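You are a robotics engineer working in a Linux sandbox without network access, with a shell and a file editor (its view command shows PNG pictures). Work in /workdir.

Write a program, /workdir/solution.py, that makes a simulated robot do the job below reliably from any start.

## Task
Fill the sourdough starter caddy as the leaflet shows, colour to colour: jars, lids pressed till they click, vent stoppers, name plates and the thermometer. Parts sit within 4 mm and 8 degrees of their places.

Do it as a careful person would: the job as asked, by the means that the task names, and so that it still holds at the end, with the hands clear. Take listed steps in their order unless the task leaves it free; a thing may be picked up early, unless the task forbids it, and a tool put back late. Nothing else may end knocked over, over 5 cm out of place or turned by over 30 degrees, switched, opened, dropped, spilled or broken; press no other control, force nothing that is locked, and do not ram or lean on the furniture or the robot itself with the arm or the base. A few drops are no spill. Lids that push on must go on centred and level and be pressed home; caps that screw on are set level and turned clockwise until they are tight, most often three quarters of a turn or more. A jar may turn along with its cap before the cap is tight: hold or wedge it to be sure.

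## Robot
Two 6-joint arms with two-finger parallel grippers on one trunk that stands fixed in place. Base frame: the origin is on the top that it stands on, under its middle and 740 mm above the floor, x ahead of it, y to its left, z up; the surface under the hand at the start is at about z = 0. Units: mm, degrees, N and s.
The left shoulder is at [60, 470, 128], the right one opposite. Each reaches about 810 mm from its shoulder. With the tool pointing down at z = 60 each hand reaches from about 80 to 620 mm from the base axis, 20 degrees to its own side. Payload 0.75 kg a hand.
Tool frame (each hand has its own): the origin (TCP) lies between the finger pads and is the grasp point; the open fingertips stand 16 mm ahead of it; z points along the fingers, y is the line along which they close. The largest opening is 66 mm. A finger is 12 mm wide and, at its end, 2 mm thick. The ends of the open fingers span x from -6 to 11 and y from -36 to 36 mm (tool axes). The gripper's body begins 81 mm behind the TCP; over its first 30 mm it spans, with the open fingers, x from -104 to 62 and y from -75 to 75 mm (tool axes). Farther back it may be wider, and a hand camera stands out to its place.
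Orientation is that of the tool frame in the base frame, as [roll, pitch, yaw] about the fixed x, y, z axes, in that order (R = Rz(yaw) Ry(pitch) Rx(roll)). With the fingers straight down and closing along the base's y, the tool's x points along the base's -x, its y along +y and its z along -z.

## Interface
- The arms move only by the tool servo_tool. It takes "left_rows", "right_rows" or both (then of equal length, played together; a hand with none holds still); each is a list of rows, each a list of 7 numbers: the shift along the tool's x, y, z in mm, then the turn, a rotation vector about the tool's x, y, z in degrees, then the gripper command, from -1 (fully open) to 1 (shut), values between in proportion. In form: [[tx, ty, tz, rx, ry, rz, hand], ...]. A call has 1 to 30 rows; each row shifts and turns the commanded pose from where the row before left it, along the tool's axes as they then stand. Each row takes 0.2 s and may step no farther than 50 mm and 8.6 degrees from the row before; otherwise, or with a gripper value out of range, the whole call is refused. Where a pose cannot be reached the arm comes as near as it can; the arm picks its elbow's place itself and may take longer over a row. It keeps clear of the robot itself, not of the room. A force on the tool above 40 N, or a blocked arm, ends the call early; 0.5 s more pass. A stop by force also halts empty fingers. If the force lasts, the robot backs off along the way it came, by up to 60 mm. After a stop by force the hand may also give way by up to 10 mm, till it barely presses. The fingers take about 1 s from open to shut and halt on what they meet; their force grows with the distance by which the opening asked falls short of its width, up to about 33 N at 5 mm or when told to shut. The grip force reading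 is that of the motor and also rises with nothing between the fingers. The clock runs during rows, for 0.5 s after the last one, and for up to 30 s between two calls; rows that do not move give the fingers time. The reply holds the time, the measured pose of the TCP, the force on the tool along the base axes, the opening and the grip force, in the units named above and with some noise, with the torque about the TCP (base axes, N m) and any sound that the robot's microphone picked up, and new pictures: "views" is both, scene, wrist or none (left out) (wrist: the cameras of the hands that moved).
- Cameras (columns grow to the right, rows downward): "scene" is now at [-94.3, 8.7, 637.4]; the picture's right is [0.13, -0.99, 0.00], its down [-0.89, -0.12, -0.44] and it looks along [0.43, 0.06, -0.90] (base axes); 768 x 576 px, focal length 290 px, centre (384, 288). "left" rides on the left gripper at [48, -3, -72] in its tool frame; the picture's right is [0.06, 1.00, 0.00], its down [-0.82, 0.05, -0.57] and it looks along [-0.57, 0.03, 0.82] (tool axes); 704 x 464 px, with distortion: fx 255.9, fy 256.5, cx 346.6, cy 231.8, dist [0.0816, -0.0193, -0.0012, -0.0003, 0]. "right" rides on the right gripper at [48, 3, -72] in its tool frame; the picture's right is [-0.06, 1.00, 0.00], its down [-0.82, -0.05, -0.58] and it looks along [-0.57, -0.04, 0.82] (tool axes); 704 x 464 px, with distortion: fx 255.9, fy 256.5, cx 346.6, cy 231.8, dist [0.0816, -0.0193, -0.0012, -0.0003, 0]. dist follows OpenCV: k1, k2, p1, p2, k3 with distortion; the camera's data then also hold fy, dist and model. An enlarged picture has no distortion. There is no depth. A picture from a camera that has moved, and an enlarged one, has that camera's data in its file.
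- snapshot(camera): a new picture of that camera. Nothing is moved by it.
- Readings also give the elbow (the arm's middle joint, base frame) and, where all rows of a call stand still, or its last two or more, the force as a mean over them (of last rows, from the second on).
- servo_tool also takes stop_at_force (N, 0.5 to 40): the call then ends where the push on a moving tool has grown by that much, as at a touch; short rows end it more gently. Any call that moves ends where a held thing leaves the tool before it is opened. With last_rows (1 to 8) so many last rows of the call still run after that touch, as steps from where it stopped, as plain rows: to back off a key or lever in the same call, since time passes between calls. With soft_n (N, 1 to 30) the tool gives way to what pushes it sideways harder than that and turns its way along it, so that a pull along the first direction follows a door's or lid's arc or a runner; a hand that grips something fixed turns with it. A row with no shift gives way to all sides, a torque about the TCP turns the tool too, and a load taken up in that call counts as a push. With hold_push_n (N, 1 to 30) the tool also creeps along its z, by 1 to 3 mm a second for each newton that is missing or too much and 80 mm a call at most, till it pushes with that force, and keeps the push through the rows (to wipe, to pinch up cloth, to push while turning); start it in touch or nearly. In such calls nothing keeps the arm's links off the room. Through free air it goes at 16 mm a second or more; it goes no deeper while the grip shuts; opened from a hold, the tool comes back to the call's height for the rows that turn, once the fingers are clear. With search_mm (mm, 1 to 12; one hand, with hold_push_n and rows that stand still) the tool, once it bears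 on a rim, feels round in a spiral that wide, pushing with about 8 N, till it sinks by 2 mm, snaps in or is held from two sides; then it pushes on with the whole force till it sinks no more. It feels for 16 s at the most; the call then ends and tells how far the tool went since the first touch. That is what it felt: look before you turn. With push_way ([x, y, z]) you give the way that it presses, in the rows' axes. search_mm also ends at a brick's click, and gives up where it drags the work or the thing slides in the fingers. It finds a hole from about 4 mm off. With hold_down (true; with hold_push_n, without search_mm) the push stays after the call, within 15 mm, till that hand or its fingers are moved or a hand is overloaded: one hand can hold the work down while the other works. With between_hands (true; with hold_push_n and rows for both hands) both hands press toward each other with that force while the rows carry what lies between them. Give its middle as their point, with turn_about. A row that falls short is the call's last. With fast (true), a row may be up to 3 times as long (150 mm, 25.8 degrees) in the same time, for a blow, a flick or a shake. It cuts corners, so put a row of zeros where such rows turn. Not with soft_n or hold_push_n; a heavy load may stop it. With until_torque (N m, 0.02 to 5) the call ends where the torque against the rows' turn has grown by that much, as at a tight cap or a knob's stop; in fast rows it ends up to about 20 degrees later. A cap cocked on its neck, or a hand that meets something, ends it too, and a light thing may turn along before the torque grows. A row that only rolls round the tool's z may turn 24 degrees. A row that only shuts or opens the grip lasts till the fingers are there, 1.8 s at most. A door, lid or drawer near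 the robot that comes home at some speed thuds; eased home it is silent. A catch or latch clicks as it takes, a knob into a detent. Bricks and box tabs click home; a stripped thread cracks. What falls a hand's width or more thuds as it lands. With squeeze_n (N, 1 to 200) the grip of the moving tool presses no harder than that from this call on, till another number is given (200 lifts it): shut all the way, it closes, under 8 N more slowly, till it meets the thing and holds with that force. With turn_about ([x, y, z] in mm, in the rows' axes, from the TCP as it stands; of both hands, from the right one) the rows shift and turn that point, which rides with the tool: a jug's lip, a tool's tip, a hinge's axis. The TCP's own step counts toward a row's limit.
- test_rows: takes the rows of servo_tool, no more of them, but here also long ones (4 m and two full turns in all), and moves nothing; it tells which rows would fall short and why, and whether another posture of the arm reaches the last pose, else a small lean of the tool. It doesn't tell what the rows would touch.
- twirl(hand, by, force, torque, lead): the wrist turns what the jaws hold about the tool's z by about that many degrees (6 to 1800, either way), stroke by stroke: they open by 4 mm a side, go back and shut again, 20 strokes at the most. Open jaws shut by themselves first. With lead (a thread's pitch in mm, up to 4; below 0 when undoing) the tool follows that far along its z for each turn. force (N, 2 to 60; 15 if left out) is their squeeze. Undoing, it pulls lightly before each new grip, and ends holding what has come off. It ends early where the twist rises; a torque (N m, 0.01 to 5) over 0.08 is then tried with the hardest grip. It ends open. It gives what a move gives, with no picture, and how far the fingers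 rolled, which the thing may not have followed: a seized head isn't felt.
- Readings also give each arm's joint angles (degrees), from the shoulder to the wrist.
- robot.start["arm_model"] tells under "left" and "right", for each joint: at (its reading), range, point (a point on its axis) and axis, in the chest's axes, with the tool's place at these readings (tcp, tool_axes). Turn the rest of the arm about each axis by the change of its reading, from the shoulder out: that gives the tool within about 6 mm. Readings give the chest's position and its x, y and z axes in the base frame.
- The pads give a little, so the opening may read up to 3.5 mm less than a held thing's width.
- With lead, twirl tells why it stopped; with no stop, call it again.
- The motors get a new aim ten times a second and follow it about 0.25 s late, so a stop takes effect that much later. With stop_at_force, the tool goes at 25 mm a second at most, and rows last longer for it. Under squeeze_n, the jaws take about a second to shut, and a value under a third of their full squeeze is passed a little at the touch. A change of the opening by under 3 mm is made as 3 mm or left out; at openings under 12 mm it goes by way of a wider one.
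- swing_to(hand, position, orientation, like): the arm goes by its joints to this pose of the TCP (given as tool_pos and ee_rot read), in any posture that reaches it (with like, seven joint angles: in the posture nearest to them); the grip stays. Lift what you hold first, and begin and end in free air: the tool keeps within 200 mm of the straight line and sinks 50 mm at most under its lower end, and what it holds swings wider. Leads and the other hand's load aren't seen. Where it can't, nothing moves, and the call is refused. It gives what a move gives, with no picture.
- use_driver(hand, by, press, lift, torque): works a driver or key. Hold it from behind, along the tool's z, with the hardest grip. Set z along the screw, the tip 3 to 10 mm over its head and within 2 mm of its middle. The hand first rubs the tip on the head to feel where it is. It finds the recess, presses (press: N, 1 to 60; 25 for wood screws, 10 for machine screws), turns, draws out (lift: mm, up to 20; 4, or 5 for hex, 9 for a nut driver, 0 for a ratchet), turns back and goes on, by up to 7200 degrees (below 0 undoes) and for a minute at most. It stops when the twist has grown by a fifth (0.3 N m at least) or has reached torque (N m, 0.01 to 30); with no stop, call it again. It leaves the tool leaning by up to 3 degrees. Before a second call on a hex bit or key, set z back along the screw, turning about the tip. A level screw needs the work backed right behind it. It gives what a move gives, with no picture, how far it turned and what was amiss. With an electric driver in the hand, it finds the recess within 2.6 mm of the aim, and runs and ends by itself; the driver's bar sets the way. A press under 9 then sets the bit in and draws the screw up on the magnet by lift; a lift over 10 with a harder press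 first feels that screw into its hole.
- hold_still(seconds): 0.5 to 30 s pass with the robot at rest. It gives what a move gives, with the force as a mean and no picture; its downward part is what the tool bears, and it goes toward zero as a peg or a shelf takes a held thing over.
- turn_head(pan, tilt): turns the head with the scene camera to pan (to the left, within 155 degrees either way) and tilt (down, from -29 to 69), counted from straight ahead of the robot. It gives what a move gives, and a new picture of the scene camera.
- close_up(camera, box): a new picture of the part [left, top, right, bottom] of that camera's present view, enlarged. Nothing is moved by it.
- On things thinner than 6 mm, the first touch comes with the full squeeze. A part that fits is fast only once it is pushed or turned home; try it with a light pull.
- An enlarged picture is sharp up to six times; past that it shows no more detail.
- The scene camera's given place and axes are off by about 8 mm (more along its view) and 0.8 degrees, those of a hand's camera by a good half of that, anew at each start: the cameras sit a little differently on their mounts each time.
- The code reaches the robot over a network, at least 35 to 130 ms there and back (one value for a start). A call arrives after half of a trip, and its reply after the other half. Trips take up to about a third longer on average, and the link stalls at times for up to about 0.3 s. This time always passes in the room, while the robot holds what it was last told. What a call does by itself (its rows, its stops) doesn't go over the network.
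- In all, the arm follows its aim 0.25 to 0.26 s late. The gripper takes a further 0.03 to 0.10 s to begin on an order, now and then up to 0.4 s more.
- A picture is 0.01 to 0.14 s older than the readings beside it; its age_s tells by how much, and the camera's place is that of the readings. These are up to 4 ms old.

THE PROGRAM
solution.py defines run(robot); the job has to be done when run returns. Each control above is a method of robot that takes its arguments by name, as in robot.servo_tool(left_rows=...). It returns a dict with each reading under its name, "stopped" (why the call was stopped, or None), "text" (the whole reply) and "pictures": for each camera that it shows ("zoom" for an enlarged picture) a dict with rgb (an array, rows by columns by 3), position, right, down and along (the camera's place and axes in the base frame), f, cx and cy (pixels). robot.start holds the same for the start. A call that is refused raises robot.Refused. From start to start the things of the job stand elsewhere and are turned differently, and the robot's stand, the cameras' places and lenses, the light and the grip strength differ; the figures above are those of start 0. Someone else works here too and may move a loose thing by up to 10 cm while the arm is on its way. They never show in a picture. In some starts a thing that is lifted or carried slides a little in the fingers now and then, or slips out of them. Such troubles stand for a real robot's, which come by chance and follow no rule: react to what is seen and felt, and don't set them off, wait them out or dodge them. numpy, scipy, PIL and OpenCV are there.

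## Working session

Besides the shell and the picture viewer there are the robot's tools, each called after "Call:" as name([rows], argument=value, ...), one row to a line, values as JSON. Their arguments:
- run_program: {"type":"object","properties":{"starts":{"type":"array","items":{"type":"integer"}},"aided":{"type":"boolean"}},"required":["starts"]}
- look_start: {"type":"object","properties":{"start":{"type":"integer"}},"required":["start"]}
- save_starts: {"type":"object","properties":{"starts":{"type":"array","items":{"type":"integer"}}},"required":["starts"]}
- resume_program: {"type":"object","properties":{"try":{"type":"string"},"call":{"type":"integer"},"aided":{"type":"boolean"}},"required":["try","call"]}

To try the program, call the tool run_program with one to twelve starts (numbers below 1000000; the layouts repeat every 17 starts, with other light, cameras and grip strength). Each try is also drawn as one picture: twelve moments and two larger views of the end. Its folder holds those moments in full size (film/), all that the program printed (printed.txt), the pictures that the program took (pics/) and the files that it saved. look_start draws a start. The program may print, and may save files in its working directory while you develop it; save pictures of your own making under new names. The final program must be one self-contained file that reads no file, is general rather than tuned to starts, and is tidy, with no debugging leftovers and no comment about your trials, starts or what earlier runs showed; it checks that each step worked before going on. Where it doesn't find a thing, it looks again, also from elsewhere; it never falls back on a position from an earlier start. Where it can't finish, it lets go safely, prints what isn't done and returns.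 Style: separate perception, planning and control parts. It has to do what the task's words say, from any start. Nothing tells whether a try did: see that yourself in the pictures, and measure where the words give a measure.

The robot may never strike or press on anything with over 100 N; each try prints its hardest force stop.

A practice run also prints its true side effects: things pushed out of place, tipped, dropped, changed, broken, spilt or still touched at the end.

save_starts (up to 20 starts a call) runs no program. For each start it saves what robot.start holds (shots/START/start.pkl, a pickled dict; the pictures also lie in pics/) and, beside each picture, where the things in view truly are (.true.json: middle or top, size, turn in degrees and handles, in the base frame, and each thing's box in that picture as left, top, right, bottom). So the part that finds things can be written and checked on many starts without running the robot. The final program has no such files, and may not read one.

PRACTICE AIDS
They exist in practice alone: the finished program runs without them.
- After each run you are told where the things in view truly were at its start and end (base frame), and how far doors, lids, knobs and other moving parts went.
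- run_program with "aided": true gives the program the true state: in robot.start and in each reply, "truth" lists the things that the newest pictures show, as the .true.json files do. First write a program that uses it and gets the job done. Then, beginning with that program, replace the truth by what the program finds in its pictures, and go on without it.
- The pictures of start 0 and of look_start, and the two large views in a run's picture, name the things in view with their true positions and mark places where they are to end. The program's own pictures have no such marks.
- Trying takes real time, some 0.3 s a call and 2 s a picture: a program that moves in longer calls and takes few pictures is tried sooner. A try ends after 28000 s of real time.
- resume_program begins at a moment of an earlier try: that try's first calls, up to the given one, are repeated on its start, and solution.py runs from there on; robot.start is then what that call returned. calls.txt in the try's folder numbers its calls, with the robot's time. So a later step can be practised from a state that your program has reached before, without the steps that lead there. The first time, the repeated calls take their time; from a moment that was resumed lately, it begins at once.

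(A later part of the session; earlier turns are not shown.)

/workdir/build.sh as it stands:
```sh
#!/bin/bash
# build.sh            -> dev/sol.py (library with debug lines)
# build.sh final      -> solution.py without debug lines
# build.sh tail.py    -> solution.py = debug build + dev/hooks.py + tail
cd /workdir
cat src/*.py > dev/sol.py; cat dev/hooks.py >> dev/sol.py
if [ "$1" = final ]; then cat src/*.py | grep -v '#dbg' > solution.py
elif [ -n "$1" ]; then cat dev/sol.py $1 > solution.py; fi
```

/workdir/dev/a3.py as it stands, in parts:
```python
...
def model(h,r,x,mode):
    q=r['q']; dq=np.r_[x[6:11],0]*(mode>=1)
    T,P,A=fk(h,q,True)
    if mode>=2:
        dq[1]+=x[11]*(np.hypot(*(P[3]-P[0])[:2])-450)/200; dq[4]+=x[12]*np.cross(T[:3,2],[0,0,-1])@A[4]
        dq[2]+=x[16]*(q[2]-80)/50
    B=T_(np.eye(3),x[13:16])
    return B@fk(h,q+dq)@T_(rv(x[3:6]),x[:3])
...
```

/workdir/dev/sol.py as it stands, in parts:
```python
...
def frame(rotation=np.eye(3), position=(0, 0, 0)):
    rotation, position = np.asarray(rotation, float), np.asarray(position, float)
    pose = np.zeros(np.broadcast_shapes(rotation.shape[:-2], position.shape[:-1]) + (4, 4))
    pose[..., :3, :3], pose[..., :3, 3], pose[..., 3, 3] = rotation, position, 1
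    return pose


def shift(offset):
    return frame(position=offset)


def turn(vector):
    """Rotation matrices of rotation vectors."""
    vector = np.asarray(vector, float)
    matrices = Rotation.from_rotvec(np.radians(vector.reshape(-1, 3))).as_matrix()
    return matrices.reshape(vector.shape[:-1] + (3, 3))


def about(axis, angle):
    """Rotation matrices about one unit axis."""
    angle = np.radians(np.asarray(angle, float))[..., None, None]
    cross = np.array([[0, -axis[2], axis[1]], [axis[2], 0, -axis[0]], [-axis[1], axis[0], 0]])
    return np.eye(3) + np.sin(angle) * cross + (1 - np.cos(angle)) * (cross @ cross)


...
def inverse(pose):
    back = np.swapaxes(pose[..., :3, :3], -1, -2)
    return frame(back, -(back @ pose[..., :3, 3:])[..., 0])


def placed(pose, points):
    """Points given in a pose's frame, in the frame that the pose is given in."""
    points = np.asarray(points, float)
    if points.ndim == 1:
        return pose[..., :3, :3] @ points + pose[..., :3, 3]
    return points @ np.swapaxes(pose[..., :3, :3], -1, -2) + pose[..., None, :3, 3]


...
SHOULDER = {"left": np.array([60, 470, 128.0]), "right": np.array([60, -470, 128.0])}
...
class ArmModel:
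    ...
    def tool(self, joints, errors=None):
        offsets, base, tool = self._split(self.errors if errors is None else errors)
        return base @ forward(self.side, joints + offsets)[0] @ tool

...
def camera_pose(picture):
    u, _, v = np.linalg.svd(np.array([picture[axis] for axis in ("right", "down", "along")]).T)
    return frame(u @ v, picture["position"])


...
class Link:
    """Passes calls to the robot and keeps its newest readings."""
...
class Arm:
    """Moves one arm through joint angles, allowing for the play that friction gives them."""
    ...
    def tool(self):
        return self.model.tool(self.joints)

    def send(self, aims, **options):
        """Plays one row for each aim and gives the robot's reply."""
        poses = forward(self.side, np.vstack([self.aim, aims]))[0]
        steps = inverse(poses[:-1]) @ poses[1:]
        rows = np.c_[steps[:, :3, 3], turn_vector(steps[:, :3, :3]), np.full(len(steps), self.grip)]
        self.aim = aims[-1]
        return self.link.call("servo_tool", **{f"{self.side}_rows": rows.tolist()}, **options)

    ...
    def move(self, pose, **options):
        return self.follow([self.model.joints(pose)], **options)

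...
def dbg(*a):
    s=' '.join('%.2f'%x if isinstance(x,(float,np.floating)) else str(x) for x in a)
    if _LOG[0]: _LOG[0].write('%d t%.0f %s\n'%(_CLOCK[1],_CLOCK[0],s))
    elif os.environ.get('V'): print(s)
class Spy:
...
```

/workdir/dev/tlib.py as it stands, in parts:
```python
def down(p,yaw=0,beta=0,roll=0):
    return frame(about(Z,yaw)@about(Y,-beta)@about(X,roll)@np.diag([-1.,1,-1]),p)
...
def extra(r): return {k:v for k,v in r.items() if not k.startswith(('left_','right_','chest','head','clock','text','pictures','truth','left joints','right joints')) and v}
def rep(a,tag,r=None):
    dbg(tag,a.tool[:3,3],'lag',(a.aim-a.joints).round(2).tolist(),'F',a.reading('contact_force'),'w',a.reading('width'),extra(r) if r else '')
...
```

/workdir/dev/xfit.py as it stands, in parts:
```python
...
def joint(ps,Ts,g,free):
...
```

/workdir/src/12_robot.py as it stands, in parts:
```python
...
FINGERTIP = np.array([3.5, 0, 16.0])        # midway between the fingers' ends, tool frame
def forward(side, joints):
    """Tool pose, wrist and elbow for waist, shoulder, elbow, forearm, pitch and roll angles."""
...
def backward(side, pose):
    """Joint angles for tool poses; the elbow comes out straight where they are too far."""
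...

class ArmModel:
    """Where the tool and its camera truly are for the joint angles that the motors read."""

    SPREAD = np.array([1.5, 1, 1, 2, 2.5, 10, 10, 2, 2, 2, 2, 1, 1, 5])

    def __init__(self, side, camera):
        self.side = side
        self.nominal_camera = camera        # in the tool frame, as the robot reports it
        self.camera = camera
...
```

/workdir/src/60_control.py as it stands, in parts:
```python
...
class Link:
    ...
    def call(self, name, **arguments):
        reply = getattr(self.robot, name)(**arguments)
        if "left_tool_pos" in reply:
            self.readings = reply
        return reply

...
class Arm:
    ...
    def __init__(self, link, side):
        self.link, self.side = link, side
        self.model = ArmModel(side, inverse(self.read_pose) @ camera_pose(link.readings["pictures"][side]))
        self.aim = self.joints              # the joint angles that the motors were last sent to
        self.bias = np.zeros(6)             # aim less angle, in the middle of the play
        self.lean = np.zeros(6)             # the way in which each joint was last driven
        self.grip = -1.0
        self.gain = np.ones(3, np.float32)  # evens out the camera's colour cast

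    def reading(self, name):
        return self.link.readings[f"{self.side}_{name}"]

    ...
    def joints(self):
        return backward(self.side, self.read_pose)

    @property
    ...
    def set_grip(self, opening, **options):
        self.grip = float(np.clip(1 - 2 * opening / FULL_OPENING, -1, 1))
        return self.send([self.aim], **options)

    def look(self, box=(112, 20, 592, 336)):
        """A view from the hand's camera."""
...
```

```bash
cd /workdir; cp dev/tlib.py dev/t3.py; cat >> dev/t3.py <<'E'
def run(robot):
    robot=Spy(robot); robot.start['pictures']={h:robot.snapshot(camera=h)['pictures'][h] for h in ('left','right')}
    link=Link(robot); L,R=Arm(link,'left'),Arm(link,'right')
    for a,s in zip((L,R),pickle.load(open('/workdir/runs/009_start15/cal.pkl','rb'))): a.model.errors,a.model.camera,a.model.nominal_camera,a.aim,a.bias,a.lean=s
    a=R; T=down([266,20,120],90); a.move(shift(40*Z)@T); a.move(T,pace=8)
    def seq(tag,ds,**kw):
        q0=a.joints; p0=a.tool[:3,3]; o=[]
        for d in ds:
            a.send([a.aim+x for x in np.atleast_2d(d)],**kw); o.append(np.r_[a.joints-q0,(a.tool[:3,3]-p0)/10])
        o=np.array(o); dbg(tag)
        for j in range(9):
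            if np.ptp(o[:,j])>.13 or j>5: dbg('    ','w s e f p r x y z'.split()[j],' '.join('%4d'%round(100*x) for x in o[:,j]))
    e=np.eye(6)
    seq('zero',[0*e[0]]*10)
    seq('waist .05',[.05*e[0]]*12+[-.05*e[0]]*14)
    seq('pitch .08',[.08*e[4]]*12+[-.08*e[4]]*14)
    seq('fore .08',[.08*e[3]]*12+[-.08*e[3]]*14)
    seq('shoulder .15',[.15*e[1]]*8+[-.15*e[1]]*18)
    seq('elbow .1',[.1*e[2]]*10+[-.1*e[2]]*16)
    D=np.array([1.6,-1.5,1.3,-1.1,.9,-.7,0])[:,None]*a.PLAY
    seq('dither',[D]*6+[D+.05*e[0]]*6+[D+.1*e[4]]*6)
E
./build.sh dev/t3.py
```

```text
(no output)
```

Call:
resume_program(try="009_start15", call=46)

```text
start 15: the program ran to its end; ended at 232 s after 162 calls; force stops 0; side effects: none; picture: runs/011_start15/film.png
truly, at the start (base frame, mm): starter caddy middle [263.0, -7.0, 32.0], turned -83.0 degrees; rye starter jar middle [338.0, 453.0, 49.0], turned 25.0 degrees; vent stopper middle [494.0, -347.0, 13.0], turned 155.0 degrees; rye name plate middle [240.0, 271.0, 28.0], turned -87.0 degrees; wheat starter jar middle [104.0, 308.0, 39.0], turned 66.0 degrees; vent stopper middle [392.0, -42.0, 13.0], turned -41.0 degrees; wheat name plate middle [289.0, 374.0, 28.0], turned -87.0 degrees; spelt starter jar middle [499.0, 390.0, 49.0], turned 136.0 degrees; vent stopper middle [386.0, -485.0, 13.0], turned 79.0 degrees; spelt name plate middle [234.0, 370.0, 28.0], turned -87.0 degrees; barley starter jar middle [111.0, 170.0, 39.0], turned -21.0 degrees; vent stopper middle [467.0, -278.0, 13.0], turned 49.0 degrees; barley name plate middle [295.0, 274.0, 28.0], turned -87.0 degrees; dial thermometer middle [281.0, -299.0, 20.0], turned 5.0 degrees; red jar lid middle [313.0, -550.0, 9.0], turned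 -74.0 degrees; yellow jar lid middle [163.0, -295.0, 19.0], turned -63.0 degrees
truly, at the end (base frame, mm): starter caddy middle [263.0, -7.0, 32.0], turned -83.0 degrees; rye starter jar middle [338.0, 453.0, 49.0], turned 25.0 degrees; rye name plate middle [240.0, 271.0, 28.0], turned -87.0 degrees; wheat starter jar middle [104.0, 308.0, 39.0], turned 66.0 degrees; vent stopper middle [392.0, -42.0, 13.0], turned -41.0 degrees; wheat name plate middle [289.0, 374.0, 28.0], turned -87.0 degrees; spelt starter jar middle [499.0, 390.0, 49.0], turned 136.0 degrees; spelt name plate middle [234.0, 370.0, 28.0], turned -87.0 degrees; barley starter jar middle [111.0, 170.0, 39.0], turned -21.0 degrees; barley name plate middle [295.0, 274.0, 28.0], turned -87.0 degrees; dial thermometer middle [281.0, -299.0, 20.0], turned 5.0 degrees; yellow jar lid middle [163.0, -295.0, 19.0], turned -63.0 degrees; green jar lid middle [476.0, -442.0, 15.0], turned -77.0 degrees; blue jar lid middle [457.0, -178.0, 9.0], turned 169.0 degrees; parts board middle [362.0, 328.0, 10.0], turned -87.0 degrees; starter caddy leaflet middle [643.0, -1.0, 133.0], turned -88.0 degrees
```

```bash
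cd /workdir; cut -d' ' -f3- runs/011*/log.txt
```

```text
zero
     s   -6  -10  -13  -21  -23  -22  -25  -37  -36  -38
     e   13   18   19   31   34   30   32   50   46   45
     p   -7   -8   -6  -10  -11   -8   -6  -22  -20  -17
     x   -1    0    0    0    0    1    1    1    2    3
     y   -2   -4   -5   -8   -9   -9  -10  -11  -11  -12
     z   -1    0    2    3    4    5    7    8    9   11
waist .05
     w    0    1    4    2   11   12   16   28   28   30   36   37   37   38   38   39   39   38   25   17   15   11   10    4   -7  -13
     s    0   -1    1  -11  -11   -4  -10  -13  -11  -18  -23  -24  -24  -25  -29  -32  -35  -35  -34  -43  -45  -40  -42  -36  -50  -53
     e   -2   -3  -14  -12  -20  -40  -38  -32  -40  -33  -30  -30  -32  -30  -14   -6   -3   -3   -3    8    7    3    2  -13    7   11
     f    0    0    0   18    9    9   13    4    4    8    3    3    3    3    3    3    3    3   16   16   16   16   16   16   20   20
     p    2    5   13   30   35   48   42   36   42   33   21   22   24   23   11    6    6    5   -1   -2    0    0    3   11   -3   -5
     r    0    1    3  -29  -20  -20  -16   -4   -4   -1   -5   -4   -4   -3  -12  -11  -22  -43  -35  -34  -35  -29  -31  -37  -37  -43
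     x    0   -1   -3  -10  -14  -14  -18  -25  -25  -28  -30  -31  -31  -32  -33  -34  -34  -33  -26  -20  -19  -15  -14   -8   -1    4
     y    0    0    2   -2    1    4    7   10   11   13   17   17   17   17   16   15   14   14   13    7    6    6    5    5    0   -3
     z    1    3    6   16   21   25   29   29   31   34   37   38   39   39   34   33   34   34   33   36   38   36   38   40   43   43
pitch .08
     s   -3   -2   -3   -6   -9  -17  -11  -11  -15  -14  -16  -16  -24  -17  -23  -20  -26  -23  -32  -29  -29  -27  -31  -28  -32  -27
     e    1    1   -6   -6   -4    8    3   10   14   11   13    8   17  -19  -15  -23   18   19   31   21   -2  -14  -13  -19  -14  -23
     f    0    0    6   -3   -3    1    1    6    6    2    2  -18  -14  -14  -10  -10  -16  -16  -12  -12  -21  -21  -17  -17    3    3
     p    2    2   45   44   44   31   30   37   36   48   48   98   88  117  110  115   45   41   29   36   55   64   58   61   15   19
     x    0    0   -6   -5   -5   -4   -1   -4   -5   -5   -5   -3   -4   -4   -3   -3    3    3    3    4    4    4    4    4    6    6
     y   -1   -1  -12  -12  -13  -13  -12  -16  -17  -20  -21  -39  -38  -35  -34  -33  -25  -24  -24  -23  -21  -20  -18  -17   -2    0
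     z    2    2    6    9   10   11    8    5    6    7    8   11   13   26   29   31   15   12   14   16   28   32   35   36   37   37
fore .08
     s    0   -5   -5   -6   -7   -7   -3   -5  -14  -11  -11  -11  -10  -12  -11   -8   -8  -18   -6   -6   -6   -4   -5   -7  -15  -18
     e   -4    4    4    6    4    2  -10   -5    8    2    0   -2   -6   -9  -14  -20  -24   -7  -31  -33  -35  -41  -41  -38  -26  -23
     f    0    4    4    4    4    4    4   49   53   53   53   53   53   53   53   53   53   57   21   21   21   21   21   21  -10  -19
     p    4   -8   -8   -8   -7   -5    4   -1  -15  -11   -9   -7   -4    0    4    8   12   -5   14   16   18   22   23   21   15   11
     x    0    1    1    0    0    0    1  -18  -18  -18  -18  -18  -19  -18  -17  -17  -17  -18   -5   -5   -5   -5   -6   -5    4    5
     y    0    1    1    1    1    1    2   10   10   11   11   11   12   11   11   12   12   12    9    9    9   10   10    9    3    3
     z    2    3    3    3    4    5    8    8    9   10   11   12   13   16   18   19   21   21   22   23   24   25   26   26   28   29
shoulder .15
     s    4    1   -3   -3    9   12   19   10   10   13   18   11   20   17   16   15   14   14   15   13   10   13   -2   -3   -6   -8
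     e   -8   -4    4    4  -17  -17  -26    0    3   -1   -7    3   -9   -4   -2   -2   -2   -4   -6    6    7   -3   15   13   13    1
     f    0    4   -5   -5  -10   -6   -5   -5   -5   -4   -3    0   -4   -4   -8   -8   -8   -8    0   -5   -4  -12   -9   -9   -9   -5
     p    5   -7  -14  -14  -18  -31   -7  -23  -27   -2   20  -15   -2   -4    4    5    6    8  -10  -32   -9   18  -17  -14  -11   -7
     r   -1   -2   -1   -1    1  -11   -2   -4   -4   -1   -4   -4   -2   -3   -1    0    1    1   -2  -11  -12    1    0    1  -10  -13
     x    1    2    4    4    8   10    8    9    9    3    2    5    5    5    3    2    1    1    4    7    3    1    4    3    3    5
     y    1    3    2    2   10   14    9    5    5    0   -6    2    2    1   -2   -2   -2   -2    4    7   -1   -6   -1   -1   -2    0
     z    1    1    1    1    1   -2   -4   -9  -11  -11  -13  -12  -14  -14  -14  -13  -12  -11  -11  -15  -13  -10   -6   -4   -1    7
elbow .1
     s    0   -9  -21  -24  -57  -64  -64  -68  -64  -66  -70  -78  -73  -82  -83  -82  -83  -89  -90  -87  -96  -93  -91  -92 -103  -95
     e   -4    8   47   50  106  115  111  116  105  110  117  128  111  124  119  111   73   59   50   44   55   47   40   34  -12  -28
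     f    0    4    0    0    4   -9   -9   -9  -11   -7  -16  -12  -11  -14  -14  -14  -10  -15  -13  -13   -9   -9   -9   -9  -10  -11
     p    4   -8  -26  -26  -58  -55  -51  -52   10   -3   -9  -21   13  -35  -30  -23    7   14  -30  -26  -39  -33  -28  -22   13   -1
     r    0   -1    4    4    4   10   10   10   27   25   28   27   27   31   31   30   30   30   31   32   31   31   29   28   29   31
     x    0    0   -6   -6  -10  -12  -12  -13  -18  -16  -16  -16  -19  -16  -16  -15  -16  -14   -7   -7   -7   -7   -5   -5   -5   -1
     y    0    0   -6   -7  -15  -19  -19  -20  -37  -35  -35  -35  -40  -28  -28  -28  -24  -22   -5   -4   -4   -3   -3   -3    1   11
     z    2    4   -5   -4   -3   -1    1    2    4    3    3    5    9   11   14   17   38   51   57   58   60   62   64   67  102  103
dither
     w  -14   10    9   -7  -13  -16    2   15    7    9    6   10   27   14   20   32   31   27
     s   -2   -1  -17  -22  -23  -24  -30  -35  -36  -47  -43  -46  -45  -48  -38  -43  -51  -56
     e   31  -12   25  -46  -77   76   38  -47   26   55   16   20  -81   28  -53  -31  -91   46
     f    4    8   -6    6   14    5   -1  -10   11   -5    9   -5    5  -13    3    9   -4    5
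     p  -61   -4  -21    4   19  -62  -30  -21  -40  -20    8  -10   41    2   36   55   75   24
     r  -22   10   10   -6  -13  -14   -6    7   -1    0  -25  -20   -3  -26  -21  -20   19   16
     x   15   -9   -7    9   14   10   -3   -1   -8  -11  -11   -8  -20  -12  -16  -34  -24  -34
     y    5   10    1   11   15  -10   -2   25    8   -9   -5   -1   22   -7   12    4   14  -13
     z  -14    8    3   45   63  -18    8   58   20   15   31   32   85   30   63   56   95   27
```

```bash
cd /workdir; python3 - <<'E'
s=open('src/12_robot.py').read()
s=s.replace('''class ArmModel:''','''def jacobian(side, joints, point=(0, 0, 0)):
    """How far a point of the tool moves for a degree at each joint."""
    spots = placed(forward(side, joints + np.r_[np.zeros((1, 6)), 1e-3 * np.eye(6)])[0], point)
    return (spots[1:] - spots[0]).T / 1e-3


class ArmModel:''')
open('src/12_robot.py','w').write(s)
s=open('src/60_control.py').read()
s=s.replace('''        return backward(self.side, self.read_pose)
''','''        """The joint readings, made finer with the reading of the tool's position."""
        joints = np.delete(self.reading("joint angles"), 2)
        if self.side == "left":
            joints = joints * [-1, 1, 1, -1, 1, -1]
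        slopes = jacobian(self.side, joints)
        miss = self.reading("tool_pos") - forward(self.side, joints)[0][:3, 3]
        return joints + slopes.T @ np.linalg.solve(slopes @ slopes.T + np.eye(3), miss)
''')
open('src/60_control.py','w').write(s)
E
cp dev/tlib.py dev/t3.py; cat >> dev/t3.py <<'E'
def run(robot):
    robot=Spy(robot); robot.start['pictures']={h:robot.snapshot(camera=h)['pictures'][h] for h in ('left','right')}
    link=Link(robot); L,R=Arm(link,'left'),Arm(link,'right')
    for a,s in zip((L,R),pickle.load(open('/workdir/runs/009_start15/cal.pkl','rb'))): a.model.errors,a.model.camera,a.model.nominal_camera,a.aim,a.bias,a.lean=s
    a=R; T=down([266,20,120],90); a.move(shift(40*Z)@T); rep(a,'before')
    def sync():
        P=forward(a.side,a.aim)[0]; r=link.call('swing_to',hand=a.side,position=P[:3,3].tolist(),orientation=Rotation.from_matrix(P[:3,:3]).as_euler('xyz',degrees=True).tolist()); rep(a,'sync',r)
    sync(); a.move(T,pace=8); rep(a,'down'); dbg('q',(a.joints-a.look().joints).round(2).tolist())
    base=a.joints-[0,.4,.15,0,0,0]; a.send([base]); rep(a,'centred')
    for j,amps in ((4,[.2,.3,.4,.5,.6,.6,.6,.8,.8,1]),(0,[.1,.15,.2,.25,.3,.3,.3,.4,.4,.5]),(3,[.2,.3,.4,.5,.6,.6,.6,.8,.8,1]),(2,[.5,.7,.9,1.1,1.1,1.1,1.3,1.3,1.6])):
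        o=[]
        for s in (1,-1):
            for A in amps:
                p=np.array(a.reading('tool_pos')); J=jacobian(a.side,a.joints)[:,j]; e=np.eye(6)[j]
                a.send([base+s*A*e,base]); d=(np.array(a.reading('tool_pos'))-p)@J/(J@J); base=base+d*e; o.append('%.2f:%.2f'%(s*A,d))
        dbg('pulse',j,' '.join(o)); rep(a,'now')
    K=np.array([43,100,90,10,37,10.])
    for p,yaw,beta in (([130,-90,0],80,0),([130,-90,0],80,45),([110,-110,0],140,35)):
        T=down([0,0,0],yaw,beta); T[:3,3]=p-placed(T,FINGERTIP)
        a.move(shift(120*Z)@T); a.set_grip(0); a.move(shift(30*Z)@T); a.move(shift(-2*Z)@T,pace=5,free=False); rep(a,'touch'); base=a.aim; q0=a.joints
        J=np.degrees(jacobian(a.side,q0,FINGERTIP))/1000
        for F in (5,12,20,0):
            d=np.degrees(-J[2]*F/K); r=a.send(np.linspace(a.aim,base+d,4)[1:]); dbg('  press',F,'dq',d.round(1),'moved',(a.joints-q0).round(1),'F',a.reading('contact_force'),a.reading('torque'),extra(r))
        a.move(shift(120*Z)@T); rep(a,'up')
    T=down([130,-90,16],80); a.move(shift(30*Z)@T); rep(a,'above')
    r=a.move(shift(-30*Z)@T,pace=5,free=False,stop_at_force=12); rep(a,'stop',r); dbg(r['text'][:300])
    a.aim=a.joints; a.send([backward(a.side,shift(k*Z)@forward(a.side,a.aim)[0]) for k in (15,30)]); rep(a,'up30')
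E
./build.sh dev/t3.py
```

```text
(no output)
```

Call:
resume_program(try="009_start15", call=46)

```text
start 15: the program crashed; ended at 176 s after 94 calls; force stops 1, the hardest at 48 N; side effects: none; picture: runs/012_start15/film.png
truly, at the start (base frame, mm): starter caddy middle [263.0, -7.0, 32.0], turned -83.0 degrees; rye starter jar middle [338.0, 453.0, 49.0], turned 25.0 degrees; vent stopper middle [494.0, -347.0, 13.0], turned 155.0 degrees; rye name plate middle [240.0, 271.0, 28.0], turned -87.0 degrees; wheat starter jar middle [104.0, 308.0, 39.0], turned 66.0 degrees; vent stopper middle [392.0, -42.0, 13.0], turned -41.0 degrees; wheat name plate middle [289.0, 374.0, 28.0], turned -87.0 degrees; spelt starter jar middle [499.0, 390.0, 49.0], turned 136.0 degrees; vent stopper middle [386.0, -485.0, 13.0], turned 79.0 degrees; spelt name plate middle [234.0, 370.0, 28.0], turned -87.0 degrees; barley starter jar middle [111.0, 170.0, 39.0], turned -21.0 degrees; vent stopper middle [467.0, -278.0, 13.0], turned 49.0 degrees; barley name plate middle [295.0, 274.0, 28.0], turned -87.0 degrees; dial thermometer middle [281.0, -299.0, 20.0], turned 5.0 degrees; red jar lid middle [313.0, -550.0, 9.0], turned -74.0 degrees; yellow jar lid middle [163.0, -295.0, 19.0], turned -63.0 degrees
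truly, at the end (base frame, mm): starter caddy middle [263.0, -7.0, 32.0], turned -83.0 degrees; rye starter jar middle [338.0, 453.0, 49.0], turned 25.0 degrees; vent stopper middle [494.0, -347.0, 13.0], turned 155.0 degrees; rye name plate middle [240.0, 271.0, 28.0], turned -87.0 degrees; wheat starter jar middle [104.0, 308.0, 39.0], turned 66.0 degrees; vent stopper middle [392.0, -42.0, 13.0], turned -41.0 degrees; wheat name plate middle [289.0, 374.0, 28.0], turned -87.0 degrees; spelt starter jar middle [499.0, 390.0, 49.0], turned 136.0 degrees; vent stopper middle [386.0, -485.0, 13.0], turned 79.0 degrees; spelt name plate middle [234.0, 370.0, 28.0], turned -87.0 degrees; barley starter jar middle [111.0, 170.0, 39.0], turned -21.0 degrees; vent stopper middle [467.0, -278.0, 13.0], turned 49.0 degrees; barley name plate middle [295.0, 274.0, 28.0], turned -87.0 degrees; yellow jar lid middle [163.0, -295.0, 19.0], turned -63.0 degrees; green jar lid middle [476.0, -442.0, 15.0], turned -77.0 degrees; blue jar lid middle [457.0, -178.0, 9.0], turned 169.0 degrees
Traceback (most recent call last):
  File "solution.py", line 786, in run
    a.move(shift(120*Z)@T); rep(a,'up')
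    ~~~~~~^^^^^^^^^^^^^^^^
  File "solution.py", line 663, in move
    return self.follow([self.model.joints(pose)], **options)
           ~~~~~~~~~~~^^^^^^^^^^^^^^^^^^^^^^^^^^^^^^^^^^^^^^
  File "solution.py", line 657, in follow
    reply = self.send(aims[first:first + 30], **options)
  File "solution.py", line 639, in send
    return self.link.call("servo_tool", **{f"{self.side}_rows": rows.tolist()}, **options)
           ~~~~~~~~~~~~~~^^^^^^^^^^^^^^^^^^^^^^^^^^^^^^^^^^^^^^^^^^^^^^^^^^^^^^^^^^^^^^^^^
  File "solution.py", line 588, in call
    reply = getattr(self.robot, name)(**arguments)
  File "solution.py", line 696, in f
    r=getattr(s._r,name)(**kw); _CLOCK[1]+=1; _CLOCK[0]=r.get('clock',_CLOCK[0]); s._put(name,kw,r)
Refused: row 1 steps farther than a row can; nothing moved
```

```bash
cd /workdir; cut -d' ' -f2- runs/012*/log.txt
```

```text
t84 before [263.3  23.7 152.3] lag [0.06, 0.11, -0.03, 0.46, -0.44, -0.52] F [-5.5, -16.9, -4.1] w 66.00 
t85 sync [261.9  25.7 148.2] lag [0.03, -0.32, -0.02, -0.05, -0.12, -0.32] F [-1.2, -0.9, 2.9] w 66.00 {}
t87 down [263.3  19.6 105.2] lag [-0.35, -3.13, 0.58, 0.43, -0.43, -0.1] F [6.4, 18.8, 2.1] w 66.00 
t87 q [-0.14, -0.2, 0.34, -0.08, -0.11, -0.17]
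t88 centred [264.2  18.5 103. ] lag [0.06, -0.59, -0.23, 0.19, -0.09, 0.0] F [-6.0, -12.7, -2.4] w 66.00 
t107 pulse 4 0.20:-0.03 0.30:0.32 0.40:0.10 0.50:-0.10 0.60:0.17 0.60:-0.09 0.60:0.32 0.80:0.38 0.80:0.51 1.00:0.45 -0.20:-0.09 -0.30:-0.39 -0.40:-0.22 -0.50:-0.24 -0.60:-0.11 -0.60:0.14 -0.60:0.03 -0.80:-0.37 -0.80:0.10 -1.00:-0.39
t107 now [262.8  16.9  97.3] lag [0.02, -1.01, -0.58, 0.11, 0.67, 0.0] F [1.5, 4.6, 0.9] w 66.00 
t127 pulse 0 0.10:0.01 0.15:0.00 0.20:0.00 0.25:0.06 0.30:0.06 0.30:0.00 0.30:-0.01 0.40:0.08 0.40:0.04 0.50:0.15 -0.10:-0.01 -0.15:0.00 -0.20:-0.00 -0.25:0.00 -0.30:-0.01 -0.30:0.00 -0.30:0.00 -0.40:-0.02 -0.40:0.00 -0.50:-0.03
t127 now [260.   18.1  96.4] lag [0.02, -1.03, -0.71, 0.19, 0.45, -0.1] F [0.6, -0.9, 1.0] w 66.00 
t147 pulse 3 0.20:0.28 0.30:0.23 0.40:0.35 0.50:0.27 0.60:0.31 0.60:0.11 0.60:0.34 0.80:0.31 0.80:0.26 1.00:0.34 -0.20:-0.00 -0.30:0.04 -0.40:-0.06 -0.50:0.01 -0.60:-0.01 -0.60:0.03 -0.60:-0.00 -0.80:-0.14 -0.80:-0.05 -1.00:-0.11
t147 now [252.2  21.9  97.1] lag [0.02, -1.18, -0.37, 0.2, 0.27, -0.1] F [4.5, 9.3, 3.1] w 66.00 
t165 pulse 2 0.50:0.15 0.70:0.08 0.90:0.06 1.10:-0.04 1.10:0.34 1.10:0.62 1.30:0.26 1.30:0.63 1.60:0.09 -0.50:-0.09 -0.70:-0.05 -0.90:0.09 -1.10:0.07 -1.10:-0.23 -1.10:-0.18 -1.30:-0.18 -1.30:-0.08 -1.60:-0.44
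t165 now [250.9  17.7  91.7] lag [0.05, -1.23, 0.18, 0.1, 0.11, -0.1] F [3.4, 7.6, 2.8] w 66.00 
t172 touch [131.  -87.3  16.4] lag [0.09, 0.47, -0.05, 0.39, -0.21, 0.01] F [0.7, -0.9, 19.3] w 0.00 
t173   press 5 dq [-0.   1.1  0.8  0.2 -0.   0. ] moved [-0.  -0.  -0.   0.1 -0.   0. ] F [1.2, 2.8, 31.4] [-0.48, 0.1, 0.02] {}
t174   press 12 dq [-0.   2.7  1.8  0.4 -0.1  0. ] moved [-0.2 -0.1  0.1  0.3 -0.2 -0.2] F [0.4, -2.9, -1.7] [0.21, -0.07, 0.02] {'stopped': 'stopped in row 3 (right hand): the force on the tool passed its limit at 48 N (the readings are from after the stop); the commanded pose is now the measured one', 'stops so far': '1, the hardest at 48 N', 'stopped in row 3 (right hand)': 'the force on the tool passed its limit at 48 N (the readings are from after the stop); the commanded pose is now the measured one'}
t175   press 20 dq [-0.   4.4  3.   0.6 -0.1  0. ] moved [-0.2 -0.1  0.1  0.3 -0.2 -0.3] F [1.8, 5.8, 23.0] [-0.39, 0.02, -0.01] {'stops so far': '1, the hardest at 48 N'}
t176   press 0 dq [-0.  0.  0.  0. -0.  0.] moved [-0.2 -1.2 -1.3 -0.2 -0.1  0. ] F [-0.1, -2.5, -5.5] [0.21, 0.0, 0.02] {'stops so far': '1, the hardest at 48 N'}
```

```bash
cd /workdir; python3 - <<'E'
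s=open('src/60_control.py').read()
s=s.replace('''        self.model = ArmModel(side, inverse(self.read_pose) @ camera_pose(link.readings["pictures"][side]))
''','''        camera = camera_pose(link.call("snapshot", camera=side)["pictures"][side])
        self.model = ArmModel(side, inverse(forward(side, self.joints)[0]) @ camera)
''')
open('src/60_control.py','w').write(s)
E
cp dev/tlib.py dev/t3.py; cat >> dev/t3.py <<'E'
def run(robot):
    robot=Spy(robot); link=Link(robot); L,R=Arm(link,'left'),Arm(link,'right'); rng=np.random.default_rng(); out=[]
    park={L:down([300,430,320]),R:down([300,-430,320])}
    for a in (L,R):
        a.move(park[a]); P=forward(a.side,a.aim)[0]
        link.call('swing_to',hand=a.side,position=P[:3,3].tolist(),orientation=Rotation.from_matrix(P[:3,:3]).as_euler('xyz',degrees=True).tolist())
    for a in (L,R):
        s=1 if a is L else -1
        for i in range(9):
            while True:
                az=-s*rng.uniform(35,60); r=rng.uniform(200,600); p=SHOULDER[a.side]+r*about(Z,az)[:,0]; p[2]=rng.uniform(150,190)
                T=frame(turn(np.r_[rng.normal(0,22,2),0]))@down([0,0,0],az+rng.uniform(-60,60)); T[:3,3]=p; q=a.model.joints(T)
                if q[2]>40 and 25<q[4]<115 and abs(q[3])<80 and p[0]<470: break
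            a.move(T,pace=40)
            d=rng.choice([-1,1],6)*np.array([1,3,2,1.5,1.5,1.5]); d[2]=-np.sign(d[1])*2
            for sg in (1,-1):
                a.send(np.linspace(a.aim,q-1.5*sg*d,3)[1:]); q0=a.joints; a.send(np.linspace(a.aim,q+.3*sg*d,5)[1:])
                out.append((a.side,a.joints,a.aim-a.joints,a.joints-q0))
        a.move(park[a],pace=40)
    pickle.dump(out,open('fr.pkl','wb'))
E
./build.sh dev/t3.py
```

```text
(no output)
```

Call:
run_program(starts=[15,1,2], aided=true)

```text
start 15: the program ran to its end; ended at 155 s after 98 calls; force stops 0; side effects: none; picture: runs/013_start15/film.png
truly, at the start (base frame, mm): starter caddy middle [263.0, -7.0, 32.0], turned -83.0 degrees; rye starter jar middle [338.0, 453.0, 49.0], turned 25.0 degrees; vent stopper middle [494.0, -347.0, 13.0], turned 155.0 degrees; rye name plate middle [240.0, 271.0, 28.0], turned -87.0 degrees; wheat starter jar middle [104.0, 308.0, 39.0], turned 66.0 degrees; vent stopper middle [392.0, -42.0, 13.0], turned -41.0 degrees; wheat name plate middle [289.0, 374.0, 28.0], turned -87.0 degrees; spelt starter jar middle [499.0, 390.0, 49.0], turned 136.0 degrees; vent stopper middle [386.0, -485.0, 13.0], turned 79.0 degrees; spelt name plate middle [234.0, 370.0, 28.0], turned -87.0 degrees; barley starter jar middle [111.0, 170.0, 39.0], turned -21.0 degrees; vent stopper middle [467.0, -278.0, 13.0], turned 49.0 degrees; barley name plate middle [295.0, 274.0, 28.0], turned -87.0 degrees; dial thermometer middle [281.0, -299.0, 20.0], turned 5.0 degrees; red jar lid middle [313.0, -550.0, 9.0], turned -74.0 degrees; yellow jar lid middle [163.0, -295.0, 19.0], turned -63.0 degrees
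truly, at the end (base frame, mm): starter caddy middle [263.0, -7.0, 32.0], turned -83.0 degrees; rye starter jar middle [338.0, 453.0, 49.0], turned 25.0 degrees; vent stopper middle [494.0, -347.0, 13.0], turned 155.0 degrees; rye name plate middle [240.0, 271.0, 28.0], turned -87.0 degrees; wheat starter jar middle [104.0, 308.0, 39.0], turned 66.0 degrees; vent stopper middle [392.0, -42.0, 13.0], turned -41.0 degrees; wheat name plate middle [289.0, 374.0, 28.0], turned -87.0 degrees; spelt starter jar middle [499.0, 390.0, 49.0], turned 136.0 degrees; vent stopper middle [386.0, -485.0, 13.0], turned 79.0 degrees; spelt name plate middle [234.0, 370.0, 28.0], turned -87.0 degrees; barley starter jar middle [111.0, 170.0, 39.0], turned -21.0 degrees; vent stopper middle [467.0, -278.0, 13.0], turned 49.0 degrees; barley name plate middle [295.0, 274.0, 28.0], turned -87.0 degrees; dial thermometer middle [281.0, -299.0, 20.0], turned 5.0 degrees; red jar lid middle [313.0, -550.0, 9.0], turned -74.0 degrees; yellow jar lid middle [163.0, -295.0, 19.0], turned -63.0 degrees

start 1: the program ran to its end; ended at 143 s after 98 calls; force stops 0; side effects: none; picture: runs/013_start1/film.png
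truly, at the start (base frame, mm): starter caddy middle [275.0, 15.0, 32.0], turned 3.0 degrees; rye starter jar middle [117.0, 248.0, 39.0], turned 15.0 degrees; vent stopper middle [470.0, -63.0, 13.0], turned 178.0 degrees; rye name plate middle [258.0, 317.0, 28.0], turned -90.0 degrees; wheat starter jar middle [509.0, 135.0, 39.0], turned 36.0 degrees; vent stopper middle [378.0, -386.0, 23.0], turned -114.0 degrees; wheat name plate middle [312.0, 417.0, 28.0], turned -90.0 degrees; spelt starter jar middle [387.0, 395.0, 49.0], turned 33.0 degrees; vent stopper middle [189.0, -337.0, 13.0], turned 167.0 degrees; spelt name plate middle [257.0, 417.0, 28.0], turned -90.0 degrees; barley starter jar middle [379.0, 525.0, 44.0], turned -67.0 degrees; vent stopper middle [285.0, -92.0, 13.0], turned 50.0 degrees; barley name plate middle [313.0, 317.0, 28.0], turned -90.0 degrees; dial thermometer middle [359.0, -258.0, 20.0], turned 120.0 degrees; red jar lid middle [296.0, -515.0, 9.0], turned 166.0 degrees; yellow jar lid middle [345.0, -147.0, 15.0], turned 164.0 degrees
truly, at the end (base frame, mm): starter caddy middle [275.0, 15.0, 32.0], turned 3.0 degrees; rye starter jar middle [117.0, 248.0, 39.0], turned 15.0 degrees; vent stopper middle [470.0, -63.0, 13.0], turned 178.0 degrees; rye name plate middle [258.0, 317.0, 28.0], turned -90.0 degrees; wheat starter jar middle [509.0, 135.0, 39.0], turned 36.0 degrees; vent stopper middle [378.0, -386.0, 23.0], turned -114.0 degrees; wheat name plate middle [312.0, 417.0, 28.0], turned -90.0 degrees; spelt starter jar middle [387.0, 395.0, 49.0], turned 33.0 degrees; vent stopper middle [189.0, -337.0, 13.0], turned 167.0 degrees; spelt name plate middle [257.0, 417.0, 28.0], turned -90.0 degrees; barley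 starter jar middle [379.0, 525.0, 44.0], turned -67.0 degrees; vent stopper middle [285.0, -92.0, 13.0], turned 50.0 degrees; barley name plate middle [313.0, 317.0, 28.0], turned -90.0 degrees; dial thermometer middle [359.0, -258.0, 20.0], turned 120.0 degrees; red jar lid middle [296.0, -515.0, 9.0], turned 166.0 degrees; yellow jar lid middle [345.0, -147.0, 15.0], turned 164.0 degrees

start 2: the program crashed; ended at 141 s after 98 calls; force stops 0; side effects: none; picture: runs/013_start2/film.png
truly, at the start (base frame, mm): starter caddy middle [310.0, 67.0, 32.0], turned 177.0 degrees; rye starter jar middle [486.0, 277.0, 49.0], turned -176.0 degrees; vent stopper middle [404.0, -203.0, 23.0], turned -120.0 degrees; rye name plate middle [212.0, 332.0, 28.0], turned -85.0 degrees; wheat starter jar middle [334.0, 457.0, 49.0], turned -9.0 degrees; vent stopper middle [223.0, -393.0, 23.0], turned 154.0 degrees; wheat name plate middle [258.0, 436.0, 28.0], turned -85.0 degrees; spelt starter jar middle [397.0, 192.0, 39.0], turned 171.0 degrees; vent stopper middle [188.0, -399.0, 13.0], turned 175.0 degrees; spelt name plate middle [203.0, 431.0, 28.0], turned -85.0 degrees; barley starter jar middle [549.0, 484.0, 39.0], turned 145.0 degrees; vent stopper middle [353.0, -141.0, 13.0], turned 59.0 degrees; barley name plate middle [266.0, 336.0, 28.0], turned -85.0 degrees; dial thermometer middle [197.0, -467.0, 10.0], turned 21.0 degrees; red jar lid middle [497.0, -269.0, 18.0], turned -155.0 degrees; yellow jar lid middle [637.0, -335.0, 9.0], turned 3.0 degrees
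truly, at the end (base frame, mm): starter caddy middle [310.0, 67.0, 32.0], turned 177.0 degrees; rye starter jar middle [486.0, 277.0, 49.0], turned -176.0 degrees; vent stopper middle [404.0, -203.0, 23.0], turned -120.0 degrees; rye name plate middle [212.0, 332.0, 28.0], turned -85.0 degrees; wheat starter jar middle [334.0, 457.0, 49.0], turned -9.0 degrees; vent stopper middle [223.0, -393.0, 23.0], turned 154.0 degrees; wheat name plate middle [258.0, 436.0, 28.0], turned -85.0 degrees; spelt starter jar middle [397.0, 192.0, 39.0], turned 171.0 degrees; vent stopper middle [188.0, -399.0, 13.0], turned 175.0 degrees; spelt name plate middle [203.0, 431.0, 28.0], turned -85.0 degrees; barley starter jar middle [549.0, 484.0, 39.0], turned 145.0 degrees; vent stopper middle [353.0, -141.0, 13.0], turned 59.0 degrees; barley name plate middle [266.0, 336.0, 28.0], turned -85.0 degrees; dial thermometer middle [197.0, -467.0, 10.0], turned 21.0 degrees; red jar lid middle [497.0, -269.0, 18.0], turned -155.0 degrees; yellow jar lid middle [637.0, -335.0, 9.0], turned 3.0 degrees
Traceback (most recent call last):
  File "solution.py", line 782, in run
    a.move(park[a],pace=40)
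    ~~~~~~^^^^^^^^^^^^^^^^^
  File "solution.py", line 664, in move
    return self.follow([self.model.joints(pose)], **options)
           ~~~~~~~~~~~^^^^^^^^^^^^^^^^^^^^^^^^^^^^^^^^^^^^^^
  File "solution.py", line 658, in follow
    reply = self.send(aims[first:first + 30], **options)
  File "solution.py", line 640, in send
    return self.link.call("servo_tool", **{f"{self.side}_rows": rows.tolist()}, **options)
           ~~~~~~~~~~~~~~^^^^^^^^^^^^^^^^^^^^^^^^^^^^^^^^^^^^^^^^^^^^^^^^^^^^^^^^^^^^^^^^^
  File "solution.py", line 588, in call
    reply = getattr(self.robot, name)(**arguments)
  File "solution.py", line 697, in f
    r=getattr(s._r,name)(**kw); _CLOCK[1]+=1; _CLOCK[0]=r.get('clock',_CLOCK[0]); s._put(name,kw,r)
Refused: row 1 steps farther than a row can; nothing moved
```

```bash
cd /workdir/dev; cat > a6.py <<'E'
from sol import *
np.set_printoptions(precision=3,formatter={'float':lambda x:'%6.2f'%x})
for j in range(6):
  for f in sorted(glob.glob('../runs/013*/fr.pkl')):
    D=pickle.load(open(f,'rb')); s=''
    for side in ('left','right'):
        d=[x for x in D if x[0]==side and abs(x[3][j])>.3]
        g=np.array([-jacobian(side,x[1],[0,0,-110])[2,j]/10 for x in d]); sg=np.array([np.sign(x[3][j]) for x in d]); y=np.array([x[2][j] for x in d])
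        A=np.c_[sg,sg*abs(g),g,1+0*g]; c=np.linalg.lstsq(A,y,rcond=1e-4)[0]; s+='%s res %.2f | '%(c,np.std(y-A@c))
    print(j,f[-14:-7],s)
E
python3 a6.py
```

```text
0 _start1 [  0.20   0.00   0.00  -0.01] res 0.11 | [  0.21   0.00   0.00   0.02] res 0.10 | 
0 start15 [  0.23   0.00   0.00   0.03] res 0.14 | [  0.17   0.00   0.00  -0.03] res 0.18 | 
1 _start1 [  0.30   1.19  -2.14   0.32] res 0.15 | [  0.36   0.92  -1.88   0.19] res 0.07 | 
1 start15 [  0.51   0.91  -1.57  -0.08] res 0.20 | [  0.43   1.00  -1.67   0.11] res 0.20 | 
2 _start1 [ -0.19   1.23   2.05  -1.42] res 0.21 | [  0.15   0.46  -0.12  -0.31] res 0.11 | 
2 start15 [  0.00   1.08  -3.13   1.27] res 0.23 | [  0.05   1.04  -1.02   0.05] res 0.23 | 
3 _start1 [  0.15   1.83  -1.50  -0.02] res 0.08 | [  0.36  -3.08  -3.52  -0.02] res 0.19 | 
3 start15 [  0.16   0.85  -2.83  -0.00] res 0.13 | [  0.17   0.68  -2.66   0.01] res 0.14 | 
4 _start1 [  0.29  -0.90  -1.38  -0.09] res 0.15 | [  0.08   5.28  -0.97  -0.08] res 0.07 | 
4 start15 [  0.08   2.47   0.33   0.01] res 0.22 | [  0.16   2.36  -1.56  -0.06] res 0.19 | 
5 _start1 [  0.21   0.00   0.00  -0.08] res 0.18 | [  0.33   0.00   0.00   0.06] res 0.20 | 
5 start15 [  0.22   0.00   0.00  -0.01] res 0.17 | [  0.12   0.00   0.00  -0.01] res 0.26 | 
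```

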